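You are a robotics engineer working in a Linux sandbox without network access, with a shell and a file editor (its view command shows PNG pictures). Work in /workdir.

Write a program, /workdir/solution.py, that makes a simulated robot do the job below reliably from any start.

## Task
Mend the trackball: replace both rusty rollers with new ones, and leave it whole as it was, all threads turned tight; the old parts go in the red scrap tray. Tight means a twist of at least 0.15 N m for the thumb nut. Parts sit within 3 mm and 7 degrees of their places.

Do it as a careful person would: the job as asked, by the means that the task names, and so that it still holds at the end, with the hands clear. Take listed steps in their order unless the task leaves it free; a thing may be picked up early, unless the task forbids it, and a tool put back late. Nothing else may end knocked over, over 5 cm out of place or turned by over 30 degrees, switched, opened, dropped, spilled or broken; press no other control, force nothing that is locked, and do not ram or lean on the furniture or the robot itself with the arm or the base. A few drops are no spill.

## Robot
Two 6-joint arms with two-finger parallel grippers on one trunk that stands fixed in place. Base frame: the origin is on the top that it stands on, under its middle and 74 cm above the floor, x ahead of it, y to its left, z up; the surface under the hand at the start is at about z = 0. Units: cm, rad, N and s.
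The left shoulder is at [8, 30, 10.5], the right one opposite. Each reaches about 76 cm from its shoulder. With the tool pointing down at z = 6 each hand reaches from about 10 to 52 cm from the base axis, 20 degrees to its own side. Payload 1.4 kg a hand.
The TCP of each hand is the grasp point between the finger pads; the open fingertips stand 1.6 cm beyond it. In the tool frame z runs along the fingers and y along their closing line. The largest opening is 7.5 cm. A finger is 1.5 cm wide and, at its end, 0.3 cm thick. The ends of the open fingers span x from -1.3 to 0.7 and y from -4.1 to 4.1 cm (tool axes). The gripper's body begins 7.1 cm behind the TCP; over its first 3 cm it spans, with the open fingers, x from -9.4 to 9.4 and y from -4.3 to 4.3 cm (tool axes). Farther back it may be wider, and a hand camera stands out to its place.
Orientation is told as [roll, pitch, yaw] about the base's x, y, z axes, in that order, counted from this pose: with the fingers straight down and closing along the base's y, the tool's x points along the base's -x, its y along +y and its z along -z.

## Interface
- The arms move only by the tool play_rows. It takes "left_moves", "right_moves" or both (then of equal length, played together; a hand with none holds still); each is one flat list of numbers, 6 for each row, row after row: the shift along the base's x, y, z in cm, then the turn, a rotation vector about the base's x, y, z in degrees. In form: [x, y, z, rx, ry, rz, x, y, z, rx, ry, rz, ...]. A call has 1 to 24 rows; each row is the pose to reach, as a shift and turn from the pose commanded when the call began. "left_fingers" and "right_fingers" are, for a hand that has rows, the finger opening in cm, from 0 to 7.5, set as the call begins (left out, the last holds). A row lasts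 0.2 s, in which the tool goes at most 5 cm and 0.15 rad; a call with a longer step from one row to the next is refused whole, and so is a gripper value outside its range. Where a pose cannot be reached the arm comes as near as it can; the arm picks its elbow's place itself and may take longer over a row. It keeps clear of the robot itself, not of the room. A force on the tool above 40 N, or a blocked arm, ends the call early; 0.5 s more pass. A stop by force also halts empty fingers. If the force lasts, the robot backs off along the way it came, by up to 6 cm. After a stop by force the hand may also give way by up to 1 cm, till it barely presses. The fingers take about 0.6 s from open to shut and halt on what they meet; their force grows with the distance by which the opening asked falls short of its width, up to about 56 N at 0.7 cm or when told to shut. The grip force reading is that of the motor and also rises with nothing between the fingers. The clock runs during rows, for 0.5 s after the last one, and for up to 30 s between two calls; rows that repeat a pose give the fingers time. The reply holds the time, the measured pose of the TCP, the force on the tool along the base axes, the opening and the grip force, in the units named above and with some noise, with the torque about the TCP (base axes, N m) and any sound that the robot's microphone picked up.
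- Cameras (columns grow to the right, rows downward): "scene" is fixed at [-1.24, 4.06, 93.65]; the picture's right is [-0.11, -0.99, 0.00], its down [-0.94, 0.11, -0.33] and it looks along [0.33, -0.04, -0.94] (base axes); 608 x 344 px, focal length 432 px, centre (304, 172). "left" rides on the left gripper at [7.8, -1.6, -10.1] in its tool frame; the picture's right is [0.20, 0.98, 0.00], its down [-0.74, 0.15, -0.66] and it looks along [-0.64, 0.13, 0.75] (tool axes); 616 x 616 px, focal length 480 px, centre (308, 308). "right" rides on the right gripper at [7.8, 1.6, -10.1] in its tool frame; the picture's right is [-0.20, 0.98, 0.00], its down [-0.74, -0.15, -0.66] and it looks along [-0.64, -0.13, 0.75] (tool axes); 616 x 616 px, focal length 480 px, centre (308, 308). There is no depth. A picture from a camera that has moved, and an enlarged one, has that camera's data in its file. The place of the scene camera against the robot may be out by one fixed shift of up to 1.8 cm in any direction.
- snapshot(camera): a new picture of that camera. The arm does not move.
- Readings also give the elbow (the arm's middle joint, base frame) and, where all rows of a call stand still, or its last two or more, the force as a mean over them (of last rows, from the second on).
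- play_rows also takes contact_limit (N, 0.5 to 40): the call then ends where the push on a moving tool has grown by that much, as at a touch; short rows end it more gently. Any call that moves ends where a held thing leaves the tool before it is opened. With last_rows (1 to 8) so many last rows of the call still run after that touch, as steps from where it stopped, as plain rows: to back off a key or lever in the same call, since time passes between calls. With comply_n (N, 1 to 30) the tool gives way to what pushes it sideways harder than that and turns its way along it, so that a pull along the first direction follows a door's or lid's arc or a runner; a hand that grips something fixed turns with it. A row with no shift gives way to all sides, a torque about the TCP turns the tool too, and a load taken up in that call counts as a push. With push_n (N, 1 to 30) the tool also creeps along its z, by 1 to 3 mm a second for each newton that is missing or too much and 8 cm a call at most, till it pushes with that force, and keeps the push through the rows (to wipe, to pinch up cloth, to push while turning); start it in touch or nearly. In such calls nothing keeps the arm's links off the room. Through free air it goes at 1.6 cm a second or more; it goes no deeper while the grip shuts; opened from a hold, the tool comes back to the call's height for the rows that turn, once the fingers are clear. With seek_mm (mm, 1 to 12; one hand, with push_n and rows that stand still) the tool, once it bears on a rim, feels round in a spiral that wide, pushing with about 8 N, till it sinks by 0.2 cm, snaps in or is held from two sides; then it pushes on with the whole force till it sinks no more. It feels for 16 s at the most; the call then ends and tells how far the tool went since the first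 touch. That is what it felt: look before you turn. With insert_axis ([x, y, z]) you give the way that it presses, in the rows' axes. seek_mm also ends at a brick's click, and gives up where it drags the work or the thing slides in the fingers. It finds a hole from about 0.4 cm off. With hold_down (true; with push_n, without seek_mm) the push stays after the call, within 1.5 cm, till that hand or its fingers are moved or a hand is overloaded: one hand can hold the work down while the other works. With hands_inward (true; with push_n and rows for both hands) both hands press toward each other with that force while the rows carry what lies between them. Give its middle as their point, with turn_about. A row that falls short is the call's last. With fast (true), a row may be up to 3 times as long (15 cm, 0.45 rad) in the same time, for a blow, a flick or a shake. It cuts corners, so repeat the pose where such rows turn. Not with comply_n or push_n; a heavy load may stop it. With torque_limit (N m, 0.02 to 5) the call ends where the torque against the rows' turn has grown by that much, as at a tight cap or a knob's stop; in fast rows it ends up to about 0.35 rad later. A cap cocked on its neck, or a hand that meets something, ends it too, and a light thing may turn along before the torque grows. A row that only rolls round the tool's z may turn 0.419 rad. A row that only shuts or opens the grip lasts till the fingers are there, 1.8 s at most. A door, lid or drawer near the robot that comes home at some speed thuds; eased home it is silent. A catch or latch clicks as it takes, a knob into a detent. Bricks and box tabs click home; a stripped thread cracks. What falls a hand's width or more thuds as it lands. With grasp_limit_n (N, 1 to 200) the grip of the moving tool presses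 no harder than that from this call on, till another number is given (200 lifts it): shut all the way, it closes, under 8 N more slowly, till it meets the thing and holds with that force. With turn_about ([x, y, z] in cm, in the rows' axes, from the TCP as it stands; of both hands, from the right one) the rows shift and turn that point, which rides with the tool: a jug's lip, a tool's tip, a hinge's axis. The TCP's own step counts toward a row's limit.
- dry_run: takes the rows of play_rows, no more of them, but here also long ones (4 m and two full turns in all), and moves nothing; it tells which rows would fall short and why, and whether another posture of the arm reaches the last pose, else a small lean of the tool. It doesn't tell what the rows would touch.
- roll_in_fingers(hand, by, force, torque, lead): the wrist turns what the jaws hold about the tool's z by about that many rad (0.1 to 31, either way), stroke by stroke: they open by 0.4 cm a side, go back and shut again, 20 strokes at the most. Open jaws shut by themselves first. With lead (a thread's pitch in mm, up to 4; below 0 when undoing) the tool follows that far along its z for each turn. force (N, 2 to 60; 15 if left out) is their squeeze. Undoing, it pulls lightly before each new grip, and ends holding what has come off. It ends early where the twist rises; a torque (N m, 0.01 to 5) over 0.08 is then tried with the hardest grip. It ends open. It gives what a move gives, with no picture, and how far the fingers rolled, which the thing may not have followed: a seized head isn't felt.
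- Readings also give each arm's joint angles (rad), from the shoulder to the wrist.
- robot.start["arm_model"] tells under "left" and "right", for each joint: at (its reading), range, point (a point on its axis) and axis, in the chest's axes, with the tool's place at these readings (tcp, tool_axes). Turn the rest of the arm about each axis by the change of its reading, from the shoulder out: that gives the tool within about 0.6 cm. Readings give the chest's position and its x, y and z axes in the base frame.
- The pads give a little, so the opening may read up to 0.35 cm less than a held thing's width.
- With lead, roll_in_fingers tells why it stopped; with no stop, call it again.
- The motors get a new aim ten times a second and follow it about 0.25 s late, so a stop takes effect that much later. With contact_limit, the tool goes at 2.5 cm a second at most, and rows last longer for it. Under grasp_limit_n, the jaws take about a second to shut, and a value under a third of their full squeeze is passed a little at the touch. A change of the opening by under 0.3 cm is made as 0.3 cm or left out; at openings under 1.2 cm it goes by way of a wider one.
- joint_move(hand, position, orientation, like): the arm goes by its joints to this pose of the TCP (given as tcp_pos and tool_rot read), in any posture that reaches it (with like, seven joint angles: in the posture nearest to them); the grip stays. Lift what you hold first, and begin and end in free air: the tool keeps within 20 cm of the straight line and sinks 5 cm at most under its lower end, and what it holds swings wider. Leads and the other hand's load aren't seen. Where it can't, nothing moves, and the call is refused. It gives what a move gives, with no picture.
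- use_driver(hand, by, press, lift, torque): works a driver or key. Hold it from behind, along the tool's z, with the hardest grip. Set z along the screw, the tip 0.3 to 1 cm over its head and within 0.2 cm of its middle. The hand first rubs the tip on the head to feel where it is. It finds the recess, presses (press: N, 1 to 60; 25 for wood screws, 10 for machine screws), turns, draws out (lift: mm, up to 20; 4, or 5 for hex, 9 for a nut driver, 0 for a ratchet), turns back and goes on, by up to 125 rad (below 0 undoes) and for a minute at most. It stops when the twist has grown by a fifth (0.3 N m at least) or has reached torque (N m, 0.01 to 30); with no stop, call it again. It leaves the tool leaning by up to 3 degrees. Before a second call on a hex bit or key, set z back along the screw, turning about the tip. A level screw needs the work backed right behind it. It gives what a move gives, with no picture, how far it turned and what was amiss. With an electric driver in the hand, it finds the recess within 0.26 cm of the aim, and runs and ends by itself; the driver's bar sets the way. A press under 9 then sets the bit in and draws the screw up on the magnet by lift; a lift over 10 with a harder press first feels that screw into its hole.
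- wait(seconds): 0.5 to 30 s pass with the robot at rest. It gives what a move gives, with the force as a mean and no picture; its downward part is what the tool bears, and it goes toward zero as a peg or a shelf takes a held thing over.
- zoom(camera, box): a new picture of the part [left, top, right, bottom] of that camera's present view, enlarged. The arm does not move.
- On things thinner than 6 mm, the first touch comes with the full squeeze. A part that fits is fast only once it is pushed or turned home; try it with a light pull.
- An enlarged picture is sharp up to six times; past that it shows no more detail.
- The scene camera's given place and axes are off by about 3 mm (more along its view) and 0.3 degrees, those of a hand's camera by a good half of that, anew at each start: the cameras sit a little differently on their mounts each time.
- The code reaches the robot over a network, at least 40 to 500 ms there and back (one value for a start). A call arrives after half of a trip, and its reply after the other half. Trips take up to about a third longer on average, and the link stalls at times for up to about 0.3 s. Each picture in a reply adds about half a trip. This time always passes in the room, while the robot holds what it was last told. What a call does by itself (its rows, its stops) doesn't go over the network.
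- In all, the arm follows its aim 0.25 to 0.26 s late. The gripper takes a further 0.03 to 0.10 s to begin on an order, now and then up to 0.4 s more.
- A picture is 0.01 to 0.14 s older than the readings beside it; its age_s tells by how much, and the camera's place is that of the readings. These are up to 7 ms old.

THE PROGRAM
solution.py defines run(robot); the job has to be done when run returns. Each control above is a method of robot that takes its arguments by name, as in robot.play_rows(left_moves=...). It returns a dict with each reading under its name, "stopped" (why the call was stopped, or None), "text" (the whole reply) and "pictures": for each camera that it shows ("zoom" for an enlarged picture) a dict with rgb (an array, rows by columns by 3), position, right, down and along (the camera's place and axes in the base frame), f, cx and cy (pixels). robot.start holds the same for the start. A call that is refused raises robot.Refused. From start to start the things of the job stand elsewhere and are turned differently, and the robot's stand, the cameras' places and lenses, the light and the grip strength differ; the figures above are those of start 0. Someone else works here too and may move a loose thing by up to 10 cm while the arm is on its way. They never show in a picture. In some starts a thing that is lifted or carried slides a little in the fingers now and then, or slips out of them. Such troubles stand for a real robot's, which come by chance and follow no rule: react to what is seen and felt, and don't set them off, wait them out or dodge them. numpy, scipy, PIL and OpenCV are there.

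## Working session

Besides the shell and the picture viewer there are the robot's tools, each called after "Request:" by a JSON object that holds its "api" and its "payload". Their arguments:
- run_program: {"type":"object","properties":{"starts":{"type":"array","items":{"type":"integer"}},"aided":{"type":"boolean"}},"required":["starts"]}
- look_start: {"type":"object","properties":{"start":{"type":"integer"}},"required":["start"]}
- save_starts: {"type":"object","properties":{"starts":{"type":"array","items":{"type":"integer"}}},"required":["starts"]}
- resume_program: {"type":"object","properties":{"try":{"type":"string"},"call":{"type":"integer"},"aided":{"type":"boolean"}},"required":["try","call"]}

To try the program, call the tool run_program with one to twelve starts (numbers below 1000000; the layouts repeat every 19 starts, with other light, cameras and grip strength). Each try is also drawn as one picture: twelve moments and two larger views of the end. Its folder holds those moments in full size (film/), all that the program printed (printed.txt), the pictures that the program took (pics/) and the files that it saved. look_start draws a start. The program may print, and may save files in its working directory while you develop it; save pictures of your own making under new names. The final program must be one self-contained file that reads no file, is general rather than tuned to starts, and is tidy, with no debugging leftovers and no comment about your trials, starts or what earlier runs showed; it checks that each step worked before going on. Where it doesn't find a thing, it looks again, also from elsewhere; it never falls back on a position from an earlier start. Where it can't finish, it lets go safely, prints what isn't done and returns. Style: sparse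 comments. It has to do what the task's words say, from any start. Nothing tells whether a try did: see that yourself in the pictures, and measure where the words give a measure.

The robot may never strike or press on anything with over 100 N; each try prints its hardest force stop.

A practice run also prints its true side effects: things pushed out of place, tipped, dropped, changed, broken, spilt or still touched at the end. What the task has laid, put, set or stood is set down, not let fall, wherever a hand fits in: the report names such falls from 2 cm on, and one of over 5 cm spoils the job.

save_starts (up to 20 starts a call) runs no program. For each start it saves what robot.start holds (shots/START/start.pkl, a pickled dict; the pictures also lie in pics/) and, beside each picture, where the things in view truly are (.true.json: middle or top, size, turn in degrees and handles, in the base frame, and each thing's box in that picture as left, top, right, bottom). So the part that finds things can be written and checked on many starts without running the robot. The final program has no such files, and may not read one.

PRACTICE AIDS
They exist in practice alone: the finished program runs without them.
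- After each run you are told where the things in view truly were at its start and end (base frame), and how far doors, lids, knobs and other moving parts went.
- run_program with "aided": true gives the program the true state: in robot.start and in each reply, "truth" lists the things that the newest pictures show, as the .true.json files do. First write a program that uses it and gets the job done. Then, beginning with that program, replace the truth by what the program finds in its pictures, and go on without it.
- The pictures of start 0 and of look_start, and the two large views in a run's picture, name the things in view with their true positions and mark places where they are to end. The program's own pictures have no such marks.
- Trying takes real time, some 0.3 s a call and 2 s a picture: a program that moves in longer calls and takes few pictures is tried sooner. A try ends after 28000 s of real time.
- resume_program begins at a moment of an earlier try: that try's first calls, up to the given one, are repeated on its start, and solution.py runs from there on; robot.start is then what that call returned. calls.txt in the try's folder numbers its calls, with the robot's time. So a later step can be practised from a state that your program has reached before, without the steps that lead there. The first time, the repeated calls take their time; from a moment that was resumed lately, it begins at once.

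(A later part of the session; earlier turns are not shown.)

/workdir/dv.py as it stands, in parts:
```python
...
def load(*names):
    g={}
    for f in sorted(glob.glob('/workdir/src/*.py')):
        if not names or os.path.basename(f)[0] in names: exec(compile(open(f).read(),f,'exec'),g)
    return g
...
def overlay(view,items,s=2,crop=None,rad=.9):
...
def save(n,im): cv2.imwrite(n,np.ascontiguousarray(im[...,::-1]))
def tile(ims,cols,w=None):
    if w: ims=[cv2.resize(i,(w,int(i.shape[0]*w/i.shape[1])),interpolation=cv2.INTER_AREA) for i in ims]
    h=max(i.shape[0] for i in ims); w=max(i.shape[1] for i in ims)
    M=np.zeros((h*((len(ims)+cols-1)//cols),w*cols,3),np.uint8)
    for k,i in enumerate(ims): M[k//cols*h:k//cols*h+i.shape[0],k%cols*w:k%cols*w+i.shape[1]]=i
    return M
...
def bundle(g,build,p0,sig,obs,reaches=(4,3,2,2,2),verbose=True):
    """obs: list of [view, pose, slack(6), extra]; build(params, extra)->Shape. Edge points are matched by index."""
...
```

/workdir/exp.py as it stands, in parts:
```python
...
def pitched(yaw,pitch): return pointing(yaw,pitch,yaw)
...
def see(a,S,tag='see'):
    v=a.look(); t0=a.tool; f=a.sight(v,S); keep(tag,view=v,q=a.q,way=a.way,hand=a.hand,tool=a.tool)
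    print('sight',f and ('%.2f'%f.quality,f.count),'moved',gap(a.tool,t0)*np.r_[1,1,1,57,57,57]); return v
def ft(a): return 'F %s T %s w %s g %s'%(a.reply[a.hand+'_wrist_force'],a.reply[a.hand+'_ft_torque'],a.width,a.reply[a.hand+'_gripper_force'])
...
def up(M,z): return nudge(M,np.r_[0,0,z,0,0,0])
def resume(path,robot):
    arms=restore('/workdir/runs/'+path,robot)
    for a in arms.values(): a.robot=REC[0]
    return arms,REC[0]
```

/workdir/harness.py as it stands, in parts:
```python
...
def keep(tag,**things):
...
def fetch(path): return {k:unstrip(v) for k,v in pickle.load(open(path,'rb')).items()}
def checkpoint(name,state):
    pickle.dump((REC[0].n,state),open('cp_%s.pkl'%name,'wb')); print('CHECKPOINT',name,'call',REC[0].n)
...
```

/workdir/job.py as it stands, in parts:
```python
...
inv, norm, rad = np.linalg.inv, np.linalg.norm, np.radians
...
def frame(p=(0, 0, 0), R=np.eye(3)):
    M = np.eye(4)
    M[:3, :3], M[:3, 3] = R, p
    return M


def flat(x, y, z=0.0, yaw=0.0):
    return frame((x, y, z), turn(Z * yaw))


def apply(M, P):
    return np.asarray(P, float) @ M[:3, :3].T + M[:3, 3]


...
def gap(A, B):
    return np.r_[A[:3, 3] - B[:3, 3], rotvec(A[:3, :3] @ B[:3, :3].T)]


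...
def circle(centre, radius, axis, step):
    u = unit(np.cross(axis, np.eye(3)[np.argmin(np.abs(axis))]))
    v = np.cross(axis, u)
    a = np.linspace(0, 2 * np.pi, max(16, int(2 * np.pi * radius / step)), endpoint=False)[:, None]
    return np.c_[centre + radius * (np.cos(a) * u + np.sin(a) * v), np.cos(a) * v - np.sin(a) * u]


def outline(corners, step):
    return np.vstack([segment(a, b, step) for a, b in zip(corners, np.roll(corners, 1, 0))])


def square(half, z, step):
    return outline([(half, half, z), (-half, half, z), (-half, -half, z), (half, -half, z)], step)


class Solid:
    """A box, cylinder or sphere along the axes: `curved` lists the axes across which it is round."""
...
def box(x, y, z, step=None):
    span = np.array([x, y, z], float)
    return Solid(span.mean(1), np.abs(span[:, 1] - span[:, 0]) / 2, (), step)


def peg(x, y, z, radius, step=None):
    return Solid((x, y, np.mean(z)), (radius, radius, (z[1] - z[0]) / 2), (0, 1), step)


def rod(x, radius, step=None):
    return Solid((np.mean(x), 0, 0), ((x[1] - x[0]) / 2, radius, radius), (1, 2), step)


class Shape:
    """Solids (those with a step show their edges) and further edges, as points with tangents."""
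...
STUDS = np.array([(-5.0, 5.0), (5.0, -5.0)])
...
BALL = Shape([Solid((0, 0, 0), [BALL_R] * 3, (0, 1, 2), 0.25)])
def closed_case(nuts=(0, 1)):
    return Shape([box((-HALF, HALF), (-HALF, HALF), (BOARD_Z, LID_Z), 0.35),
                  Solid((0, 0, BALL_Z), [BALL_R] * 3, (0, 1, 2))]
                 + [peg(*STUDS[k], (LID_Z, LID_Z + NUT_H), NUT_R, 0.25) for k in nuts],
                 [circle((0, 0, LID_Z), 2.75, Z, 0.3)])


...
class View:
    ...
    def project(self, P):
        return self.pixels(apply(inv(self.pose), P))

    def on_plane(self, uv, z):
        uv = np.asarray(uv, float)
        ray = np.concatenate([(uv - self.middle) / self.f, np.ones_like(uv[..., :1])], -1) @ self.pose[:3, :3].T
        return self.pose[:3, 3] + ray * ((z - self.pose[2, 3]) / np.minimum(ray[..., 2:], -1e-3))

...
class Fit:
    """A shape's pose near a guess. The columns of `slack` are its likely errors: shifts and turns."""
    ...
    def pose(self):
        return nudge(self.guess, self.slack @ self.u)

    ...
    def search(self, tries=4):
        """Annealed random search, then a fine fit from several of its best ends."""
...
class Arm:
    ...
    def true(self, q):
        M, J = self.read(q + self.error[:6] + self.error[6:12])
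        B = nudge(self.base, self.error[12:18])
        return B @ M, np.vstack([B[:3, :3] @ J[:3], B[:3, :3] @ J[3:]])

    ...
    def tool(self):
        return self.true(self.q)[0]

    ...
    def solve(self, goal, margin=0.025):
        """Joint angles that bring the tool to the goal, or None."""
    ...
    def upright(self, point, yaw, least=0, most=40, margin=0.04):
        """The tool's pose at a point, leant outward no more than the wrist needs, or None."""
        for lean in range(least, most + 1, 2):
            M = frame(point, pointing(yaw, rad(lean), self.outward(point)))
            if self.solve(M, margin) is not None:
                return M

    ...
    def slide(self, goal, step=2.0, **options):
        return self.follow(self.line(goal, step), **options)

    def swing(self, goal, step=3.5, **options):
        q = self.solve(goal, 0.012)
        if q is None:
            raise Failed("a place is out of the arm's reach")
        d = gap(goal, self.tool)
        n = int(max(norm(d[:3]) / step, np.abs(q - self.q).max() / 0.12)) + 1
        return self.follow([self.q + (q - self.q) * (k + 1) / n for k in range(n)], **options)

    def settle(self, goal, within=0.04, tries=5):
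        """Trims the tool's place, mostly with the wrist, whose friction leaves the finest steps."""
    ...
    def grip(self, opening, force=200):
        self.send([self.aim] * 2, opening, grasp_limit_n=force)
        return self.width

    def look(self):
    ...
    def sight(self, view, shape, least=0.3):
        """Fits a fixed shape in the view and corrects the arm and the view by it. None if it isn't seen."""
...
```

```bash
cd /workdir && cat >> exp.py <<'E'
def roller(step=.15):
    return Shape([rod((-1.2,1.2),.7,step),rod((1.2,1.7),.8,step),rod((-1.7,-1.2),.8,step),rod((-2.9,-1.7),.3,step),rod((-3.1,-2.9),1.3,step)])
ROLLER=roller()
SEATS=[flat(3.35,0,3.6,np.pi/2),flat(0,3.35,3.6,0)]
WALLS=[box((-6.4,6.4),(s*6,s*6.4),(1.4,4)) for s in(1,-1)]+[box((s*6,s*6.4),(-6.4,6.4),(1.4,4)) for s in(1,-1)]
BASE=Shape(WALLS+[peg(*s,(2,5.97),.67,.2) for s in STUDS]+[peg(*s,(5.97,6.83),.29,.12) for s in STUDS],[square(6.4,4,.35),square(6,4,.35),square(6,2,.35),square(6.4,1.4,.35)])
RING=Shape([peg(9,14,(1.4,2.22),1.89,.2)],[circle((9,14,2.22),1.49,Z,.2)])
def ballat(p): return Shape([Solid(p,[2.86]*3,(0,1,2),.25)])
E
cat > solution.py <<'E'
import sys; sys.path.insert(0,'/workdir')
from exp import *
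def run(robot):
    arms,R=resume('008_start11/cp_open.pkl',robot)
    a=arms['left']; S=BASE+RING+ballat((0,0,4.92))
    G=a.upright((0,0,4.92+.95),rad(-45),6); print(G)
    a.swing(a.upright((0,0,11),rad(-45)),opening=7.0); a.slide(up(G,3.5)); see(a,S); a.settle(up(G,3.5),.08); a.slide(G,.7); print(a.settle(G)); see(a,S)
    a.grip(0,25); a.grip(0,25); print(ft(a)); T0=a.tool
    a.slide(up(T0,5.2),1.5); v=a.look(); S=BASE+RING
    f=Fit([v],BALL,frame(apply(a.tool@inv(T0),(0,0,4.92))),np.r_[[.3]*3,[1e-4]*3]).search(); print('ball',f.quality,apply(inv(a.tool),f.pose[:3,3]),apply(inv(T0),(0,0,4.92))); keep('ball',view=v,pose=f.pose)
    held=apply(inv(a.tool),f.pose[:3,3])
    P=frame(T0[:3,3]+(9,14,4.66-4.92),T0[:3,:3])
    a.slide(up(P,5.2)); a.slide(up(P,1.5)); v=a.look(); v.screens=[(BALL,frame(apply(a.tool,held)))]; f=a.sight(v,S); print(f and (f.quality,f.count)); keep('ball',view=v)
    a.slide(P,.5); print(gap(P,a.tool),ft(a)); a.grip(7.0); a.slide(up(P,5)); S=BASE+RING+ballat((9,14,4.65)); see(a,S)
    a.swing(a.upright((-6,24,15),0))
    a=arms['right']
    for k,yaw in ((0,np.pi/2),(1,0)):
        c=apply(SEATS[k],(0,0,0))
        G=frame(c+(0,0,1.0),pitched(yaw,rad(10))); print(k,[a.solve(up(G,z)) is not None for z in (0,2,4,6)])
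        a.swing(a.upright(c+(0,0,7),yaw),opening=2.6); see(a,S,'seat'); a.slide(up(G,2.2)); see(a,S,'seat'); a.settle(up(G,2.2)); a.slide(G,.7); print(a.settle(G)); see(a,S,'seat')
        a.grip(0,25); print(ft(a)); T0=a.tool; held=inv(T0)@SEATS[k]
        a.slide(up(T0,1),.5); print(ft(a)); a.slide(up(T0,4.5),1.); v=a.look(); keep('held',view=v,pose=a.tool@held,tool=a.tool)
        P=frame((8.5+(k-.5)*4,-23+(k-.5)*6,1.8+1.2+1.0),pitched(0 if k else np.pi/2,rad(10)))
        a.slide(up(P,5)); a.slide(P,1.); a.grip(2.6); keep('tray',view=a.look()); a.slide(up(P,6))
    a.grip(7.5)
    for p,y in (((3.35,0,7),90),((3.35,0,7),150),((2,3,7),30),((1,3.35,7),0),((0,3.35,7),-55)):
        a.swing(a.upright(np.add(p,(0,0,2)),rad(y))); see(a,S,'empty')
    a.swing(a.upright((-8,-26,15),0))
    checkpoint('empty',arms)
E
```

```text
(no output)
```

Request:
{"api": "resume_program", "payload": {"try": "008_start11", "call": 197}}

```text
start 11: the program ran to its end; ended at 387 s after 88 calls; force stops 0; side effects: none; picture: runs/011_start11/film.png
truly, at the start (base frame, cm): new roller middle [30.8, 9.2, 2.4], turned 80.0 degrees; new roller middle [20.1, -15.6, 1.8], turned 132.0 degrees; ball middle [36.3, -2.4, 4.9], turned -90.0 degrees; trackball cover middle [36.3, -2.4, 5.7], turned -90.0 degrees; thumb nut middle [31.3, 2.6, 6.9], turned -90.0 degrees; thumb nut middle [41.3, -7.4, 6.9], turned -90.0 degrees; red scrap tray top [44.8, -25.4, 1.8], turned 90.0 degrees; scrap tray middle [44.8, -25.4, 2.7], turned -90.0 degrees; monitor plug middle [35.1, 45.3, 0.6], turned -90.0 degrees; monitor plug middle [35.1, 49.5, 0.6], turned -90.0 degrees; patch lead middle [25.5, 47.5, 0.3]; phono plug middle [34.8, 52.3, 0.6], turned -90.0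 degrees; trackball base middle [36.3, -2.4, 4.2], turned -90.0 degrees; phono plug middle [34.8, 56.5, 0.6], turned -90.0 degrees; trackball project board middle [36.3, -2.4, 1.6], turned -90.0 degrees; patch lead middle [25.5, 54.4, 0.3]
truly, at the end (base frame, cm): new roller middle [30.8, 9.2, 2.5], turned 80.0 degrees; new roller middle [20.1, -15.6, 1.8], turned 132.0 degrees; ball middle [45.3, 11.6, 4.7], turned -88.0 degrees; trackball cover middle [36.3, 19.8, 3.1], turned -90.0 degrees; thumb nut middle [25.2, 11.4, 2.0], turned -25.0 degrees; rusty roller middle [42.9, -29.1, 2.9], turned -90.0 degrees; rusty roller middle [46.1, -22.6, 2.9], turned -179.0 degrees; red scrap tray top [44.8, -25.4, 1.8], turned 90.0 degrees; scrap tray middle [44.8, -25.4, 2.7], turned -90.0 degrees; trackball base middle [36.3, -2.4, 4.2], turned -90.0 degrees; trackball project board middle [36.3, -2.4, 1.6], turned -90.0 degrees; monitor plug middle [35.1, 45.3, 0.6], turned -90.0 degrees; patch lead middle [25.5, 47.5, 0.3]; monitor plug middle [35.1, 49.5, 0.6], turned -90.0 degrees; phono plug middle [34.8, 52.3, 0.6], turned -90.0 degrees; patch lead middle [25.5, 54.4, 0.3]
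[[-0.7   0.71  0.07  0.  ]
 [ 0.7   0.71 -0.08  0.  ]
 [-0.1  -0.   -0.99  5.87]
 [ 0.    0.    0.    1.  ]]
sight ('0.73', 457) moved [ 0.05  0.09 -0.15  0.23  0.03  0.02]
[ 0.06  0.07 -0.07  0.   -0.    0.  ]
sight ('0.67', 431) moved [ 0.01 -0.01 -0.   -0.01 -0.05 -0.17]
F [-3.5, 3.7, -0.1] T [-0.03, -0.05, 0.06] w 5.63 g 20.9
ball 0.8137764430728087 [ 0.02 -0.07  1.12] [-0.01 -0.    1.09]
(np.float64(0.706036781547411), 125)
[ 0.   -0.05 -0.14 -0.   -0.   -0.  ] F [8.5, -3.3, 3.1] T [0.06, 0.06, 0.06] w 5.63 g 20.8
sight ('0.72', 193) moved [ 0.   -0.03  0.05 -0.15 -0.03  0.11]
0 [True, True, True, True]
sight ('0.68', 427) moved [-0.03 -0.06 -0.08 -0.1   0.23 -0.09]
sight ('0.61', 337) moved [-0.11 -0.03 -0.08 -0.21  0.11  0.1 ]
[-0.12 -0.16 -0.18  0.    0.   -0.01]
sight ('0.60', 263) moved [ 0.02 -0.08  0.01 -0.06  0.   -0.12]
F [-1.3, -1.6, -0.8] T [0.04, 0.06, -0.02] w 1.3 g 24.0
F [-2.8, -3.7, -2.7] T [0.0, -0.06, 0.01] w 1.3 g 23.4
1 [True, True, True, True]
sight ('0.71', 429) moved [ 0.09 -0.08 -0.07 -0.11  0.   -0.09]
sight ('0.63', 442) moved [-0.03 -0.04 -0.11 -0.1   0.18  0.03]
[-0.02 -0.06  0.11  0.    0.   -0.  ]
sight ('0.59', 395) moved [ 0.03 -0.06 -0.04 -0.05  0.06 -0.02]
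F [0.5, 0.7, -0.1] T [-0.05, 0.03, 0.01] w 1.46 g 22.1
F [-1.1, -1.4, -2.9] T [0.02, 0.0, 0.01] w 1.46 g 22.2
sight ('0.67', 438) moved [ 0.01 -0.07 -0.1  -0.11  0.14 -0.18]
sight ('0.63', 570) moved [ 0.   -0.07 -0.08 -0.15  0.14 -0.17]
sight ('0.68', 343) moved [-0.1   0.06 -0.05 -0.03  0.14  0.17]
sight ('0.71', 275) moved [-0.03  0.04 -0.07 -0.02  0.06  0.1 ]
sight ('0.70', 543) moved [-0.02  0.04  0.02  0.07 -0.02  0.07]
CHECKPOINT empty call 285
```

```bash
cd /workdir && cat > t8.py <<'E'
from exp import *
import glob
ims=[]
for f in sorted(glob.glob('runs/011_start11/k*_empty.pkl')):
    v=fetch(f)['view']; c=v.project([1.5,1.5,3.2]); print(f,c)
    x0,y0=int(max(c[0]-130,0)),int(max(c[1]-110,0))
    im=cv2.resize(v.rgb[y0:y0+220,x0:x0+260],None,fx=2.5,fy=2.5,interpolation=cv2.INTER_CUBIC)
    ims.append((255*(im/255.)**.7).astype(np.uint8))
f=sorted(glob.glob('runs/011_start11/k*_held.pkl'))[0]; v=fetch(f)['view']; ims.append(cv2.resize(v.rgb[130:130+330,130:130+390],(650,550)))
dv.save('v/open.png',dv.tile(ims,3))
E
python t8.py
```

```text
runs/011_start11/k0276_empty.pkl [370.36 199.25]
runs/011_start11/k0278_empty.pkl [316.21 231.45]
runs/011_start11/k0280_empty.pkl [257.63 140.94]
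runs/011_start11/k0282_empty.pkl [250.33 200.01]
runs/011_start11/k0284_empty.pkl [328.85 233.24]
```

View /workdir/v/open.png

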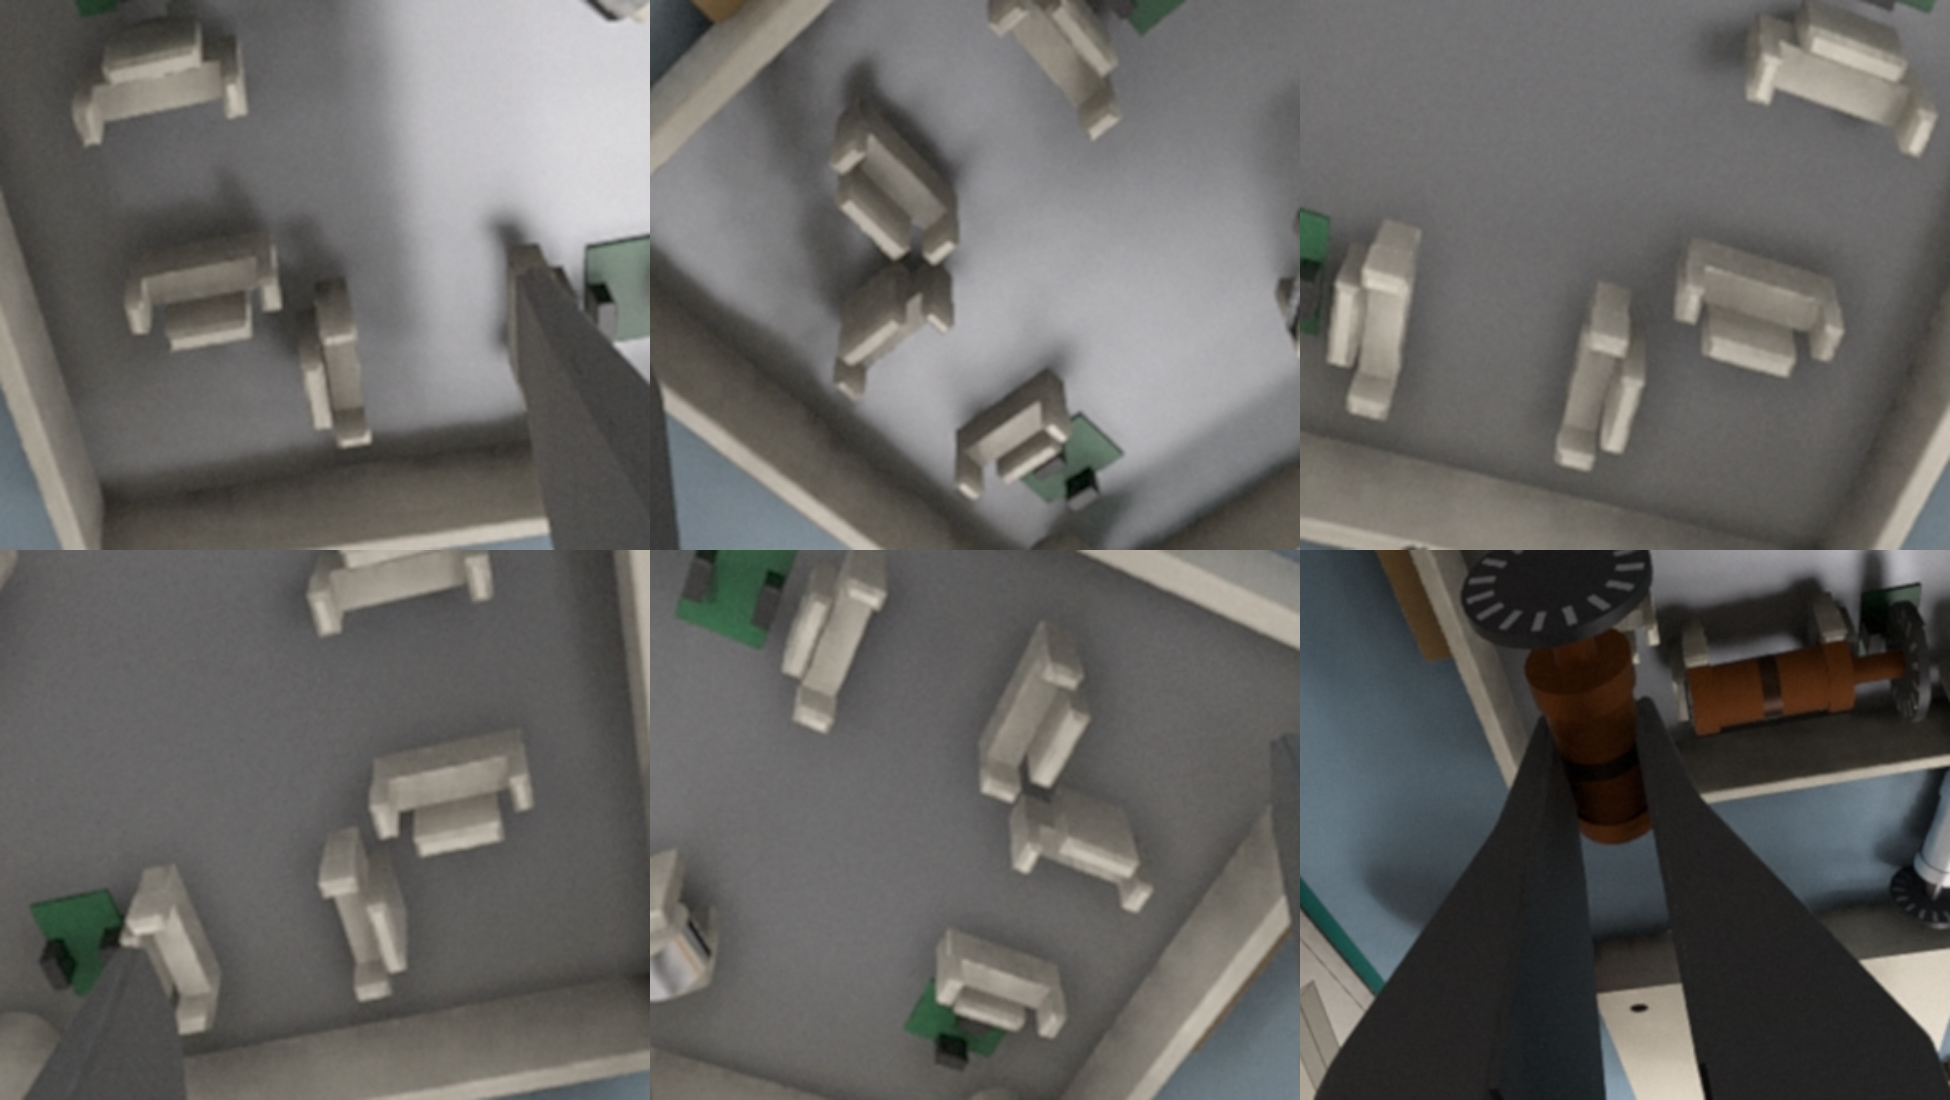

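```bash
cd /workdir && cat > t9.py <<'E'
from exp import *
import glob,job
g=vars(job)
vs=[fetch(f)['view'] for f in sorted(glob.glob('runs/011_start11/k*_empty.pkl'))]
def build(p,ex):
    S=[]
    for k in (0,1):
        def bx(x,y,z,st=.08):
            return box(np.add(3.35,y),x,z,st) if k==0 else box(x,np.add(3.35,y),z,st)
        for s in (1,-1):
            S.append(bx((s*p['x0'],s*p['x1']),(-p['w'],p['w']),(2,p['zb'])))
            for t in (1,-1): S.append(bx((s*p['x0'],s*p['x1']),(t*p['wi'],t*p['wo']),(2.6,p['zc'])))
            S.append(bx((s*p['s0'],s*p['s1']),(-p['sw'],p['sw']),(2,p['zs'] if s>0 else p['zs2'])))
    return BASE+Shape(S)
p0=dict(x0=1.2,x1=1.7,w=1.1,zb=2.8,wi=.88,wo=1.15,zc=3.6,s0=1.78,s1=2.05,sw=.6,zs=3.3,zs2=3.2)
obs=[[v,np.eye(4),np.r_[[.1]*3,[.01]*3],None] for v in vs]
p,U=dv.bundle(g,build,p0,.15,obs,(5,4,3,3,2,2))
print(np.array(U)*[1,1,1,57,57,57])
ims=[]
for v,o in list(zip(vs,obs)):
  for c in ([3.35,1.5,3],[1.5,3.35,3])[:1 if len(ims)>3 else 2]:
    c=v.project(c); x0,y0=int(max(c[0]-40,0)),int(max(c[1]-40,0))
    ims.append(dv.overlay(v,[(build(p,None),o[1])],7,(x0,y0,x0+80,y0+80)))
dv.save('v/open.png',dv.tile(ims[:6],3))
E
python t9.py
```

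```text
quality 0.612 x0=1.203(0.002), x1=1.709(0.003), w=1.071(0.005), zb=2.772(0.009), wi=0.853(0.004), wo=1.090(0.004), zc=3.430(0.010), s0=1.775(0.004), s1=2.063(0.003), sw=0.607(0.004), zs=3.483(0.012), zs2=3.092(0.013)
[[-0.01 -0.    0.01 -0.23 -0.08  0.03]
 [-0.04  0.   -0.02  0.01 -0.03  0.06]
 [ 0.04 -0.   -0.05  0.18  0.09  0.05]
 [ 0.   -0.04 -0.02  0.1   0.41  0.13]
 [-0.01 -0.03  0.   -0.13  0.05 -0.1 ]]
```

View /workdir/v/open.png

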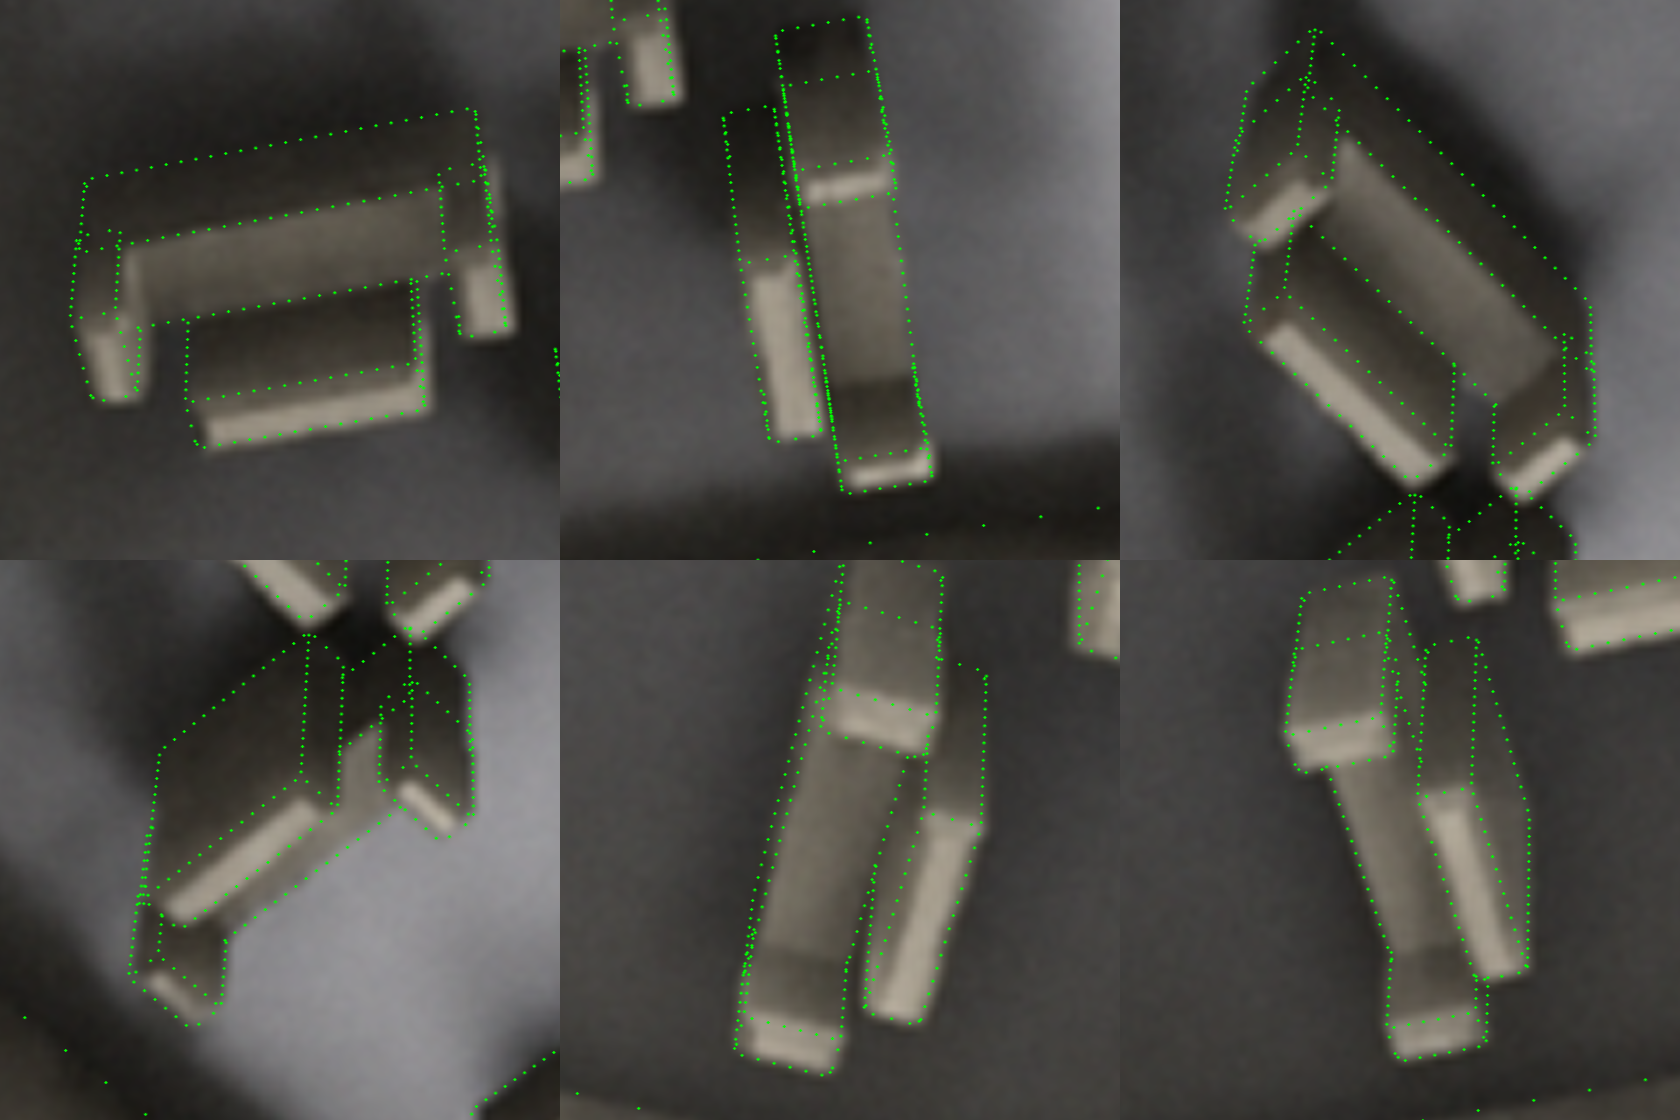

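```bash
cd /workdir && cat > sv.py <<'E'
from exp import *
import glob,json,re
def runs(): return {int(re.search(r'start(\d+)',f)[1]):f for f in glob.glob('runs/0[01][09]_start*/k*_survey.pkl')}
def truth(s):
    T={}
    for f in sorted(glob.glob(f'shots/{s%19}/pics/*.true.json')):
        for t in json.load(open(f))['things']: T[(t['name'],tuple(t.get('centre',t.get('top',()))))]=t
    c=np.array([k[1] for k in T if k[0]=='trackball base'][0])*(1,1,0)
    return c,[(k[0],np.array(k[1])-c,t.get('yaw')) for k,t in T.items() if len(k[1])]
E
python - <<'E'
import sys; sys.path.insert(0,'/workdir')
from sv import *
d=fetch(runs()[36])
dv.save('v/a.png',np.vstack([dv.tile([v.rgb for v in d['hand']],5,366)[:, :1824],dv.tile([v.rgb for v in d['tiles']],3)]))
E
```

```text
(no output)
```

View /workdir/v/a.png

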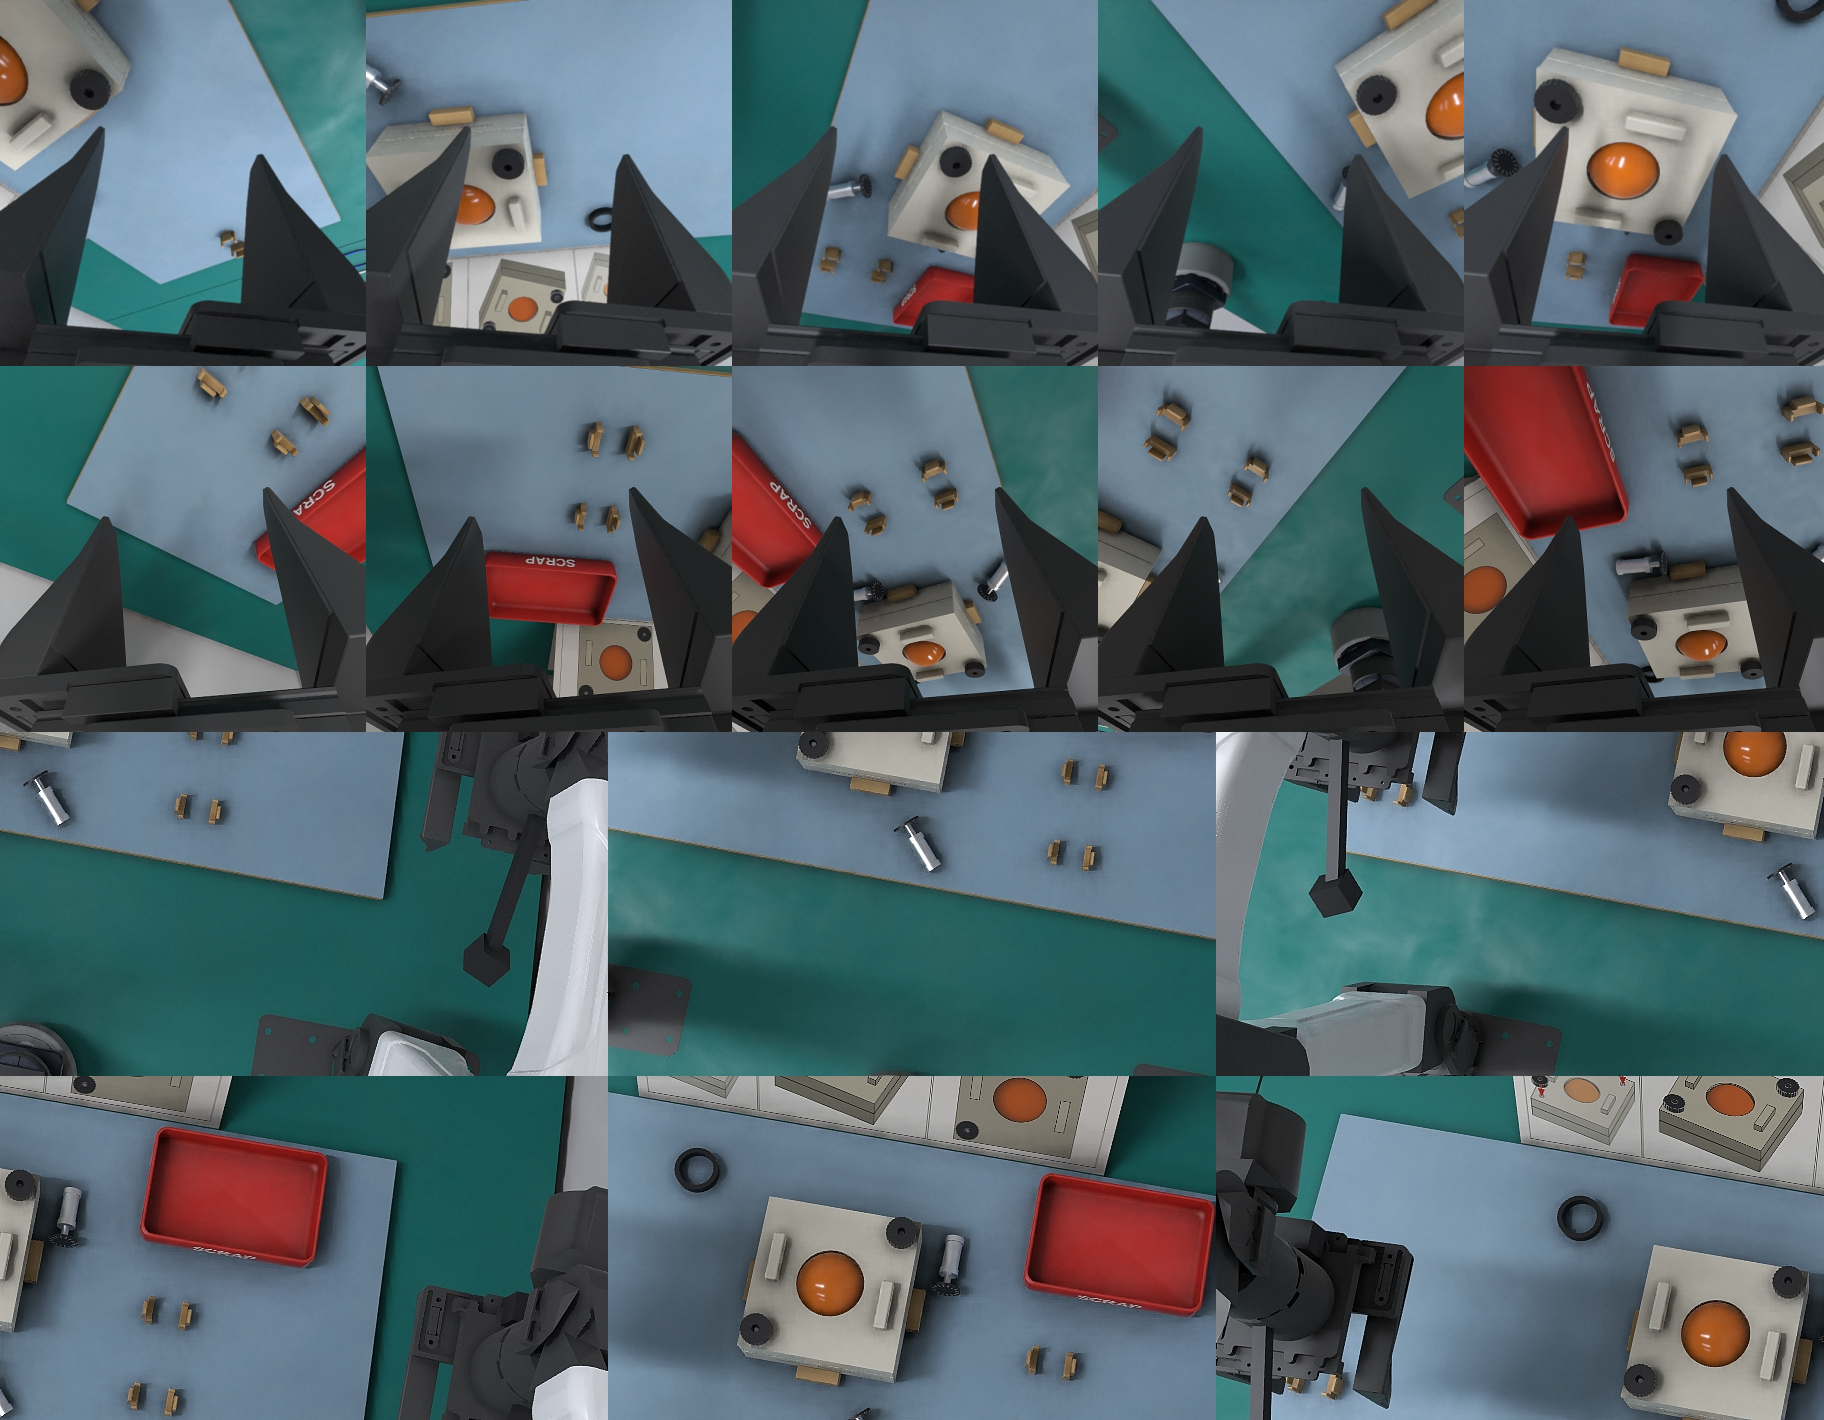

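```bash
cd /workdir && cat > t10.py <<'E'
from sv import *
import job; g=vars(job)
CASE=closed_case()+Shape(BARS)+RING+Shape([],[outline([(15,37,1.4),(-15,37,1.4),(-15,-37,1.4),(15,-37,1.4)],.7)])
obs=[]
for s in (36,21,24,26):
    d=fetch(runs()[s]); c,T=truth(s); B=frame(-c)
    for v in d['tiles']+d['hand']: v.pose=B@v.pose
    f=Fit([d['tiles'][k] for k in (0,3,4,5)],CASE,np.eye(4),np.r_[1,1,1,.005,.005,.005]).search(); print(s,f.quality,gap(f.pose,np.eye(4)))
    for v in d['tiles']: v.pose=inv(f.pose)@v.pose
    if s==36:
        t=d['tiles']
        for k,uv,z in ((3,(150,232),2.6),(3,(185,238),2.6),(3,(135,317),2.6),(3,(174,325),2.6),(4,(305,235),2.4),(4,(210,302),2.4),(2,(152,60),2.6),(2,(187,62),2.6),(5,(82,310),2.6),(5,(116,310),2.6),(4,(497,98),0),(5,(303,63),0)):
            print(k,uv,t[k].on_plane(uv,z))
    obs+=[(v,[t for t in T if t[0]=='scrap tray'][0]) for v in d['tiles']]
pickle.dump(obs,open('obs_tiles.pkl','wb'))
E
sed -i 's/^pickle.dump(obs/for v,_ in obs: v.maps={}\npickle.dump(obs/' t10.py; python t10.py
```

```text
36 0.7718444227737155 [-0.85 -1.31 -0.41  0.    0.   -0.  ]
3 (150, 232) [ -2.38 -17.59   2.6 ]
3 (185, 238) [ -2.35 -20.61   2.6 ]
3 (135, 317) [ -9.79 -17.54   2.6 ]
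3 (174, 325) [ -9.86 -20.87   2.6 ]
4 (305, 235) [-0.19 -6.89  2.4 ]
4 (210, 302) [-7.28 -0.13  2.4 ]
2 (152, 60) [-9.57 33.85  2.6 ]
2 (187, 62) [-9.18 30.7   2.6 ]
5 (82, 310) [-9.73 33.45  2.6 ]
5 (116, 310) [-9.23 30.69  2.6 ]
4 (497, 98) [ 15.73 -21.23   0.  ]
5 (303, 63) [15.79 21.38  0.  ]
21 0.6537665448543991 [ 1.12 -0.65 -0.52 -0.    0.   -0.  ]
24 0.745252611748026 [ 0.49  0.84 -0.4  -0.   -0.   -0.  ]
26 0.5410346093808346 [-0.98 -0.64 -0.14 -0.    0.    0.  ]
```

```bash
cd /workdir && cat > t11.py <<'E'
from sv import *
import job; g=vars(job)
O=pickle.load(open('obs_tiles.pkl','rb'))
CASE=closed_case()+Shape(BARS)
def build(p,ex):
    S=[]
    for x,y in ((p['xa'],p['yr']),(p['xb'],p['yr']),(p['xc'],p['yl']),(p['xd'],p['yl'])):
        for s in (1,-1):
            S.append(box((x-1.08,x+1.08),(y+s*1.2,y+s*1.7),(1.4,p['zb']),.2))
            for t in (1,-1): S.append(box((x+t*.85,x+t*1.08),(y+s*1.2,y+s*1.7),(1.4,p['zb']+.65),.2))
            S.append(box((x-.6,x+.6),(y+s*1.77,y+s*2.06),(1.4,p['zb']+.5),.2))
    for s in (1,-1):
        S+=[box((s*p['b0'],s*p['b1']),(-p['bw'],p['bw']),(1.4,p['bz']),.2),box((-p['bw'],p['bw']),(s*p['b0'],s*p['b1']),(1.4,p['bz']),.2)]
    S.append(peg(p['rx'],p['ry'],(1.4,2.22),1.89,.2))
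    return CASE+Shape(S,[outline([(p['hx'],p['hy'],1.4),(-p['hx'],p['hy'],1.4),(-p['hx'],-p['hy'],1.4),(p['hx'],-p['hy'],1.4)],.7),circle((p['rx'],p['ry'],2.22),1.49,Z,.2)])
p0=dict(xa=-2.35,xb=-9.8,yr=-19.2,xc=-2.3,xd=-9.45,yl=32.2,zb=2.4,b0=6.45,b1=7.4,bw=1.75,bz=2.4,hx=15,hy=37,rx=9,ry=14)
obs=[[v,np.eye(4),np.r_[[.1]*3,[.002]*3],None] for v,_ in O]
for f in sorted(glob.glob('runs/007_start11/k*.pkl')): pass
p,U=dv.bundle(g,build,p0,.2,obs,(5,4,3,2,2))
ims=[]
for k,c in ((3,(-6,-19,2)),(9,(-6,-19,2)),(16,(0,-4,2)),(2,(-6,32,2)),(14,(-6,32,2)),(17,(-6,32,2))):
    v=obs[k][0]; c=v.project(c); x0,y0=int(max(c[0]-90,0)),int(max(c[1]-90,0))
    ims.append(dv.overlay(v,[(build(p,None),obs[k][1])],3,(x0,y0,x0+180,y0+180)))
dv.save('v/a.png',dv.tile(ims,3))
E
python t11.py
```

```text
quality 0.613 xa=-2.483(0.008), xb=-9.988(0.009), yr=-19.030(0.007), xc=-2.201(0.021), xd=-9.400(0.017), yl=32.207(0.014), zb=2.388(0.016), b0=6.426(0.009), b1=7.555(0.005), bw=1.786(0.007), bz=2.369(0.020), hx=15.008(0.006), hy=36.967(0.015), rx=8.996(0.011), ry=14.001(0.010)
```

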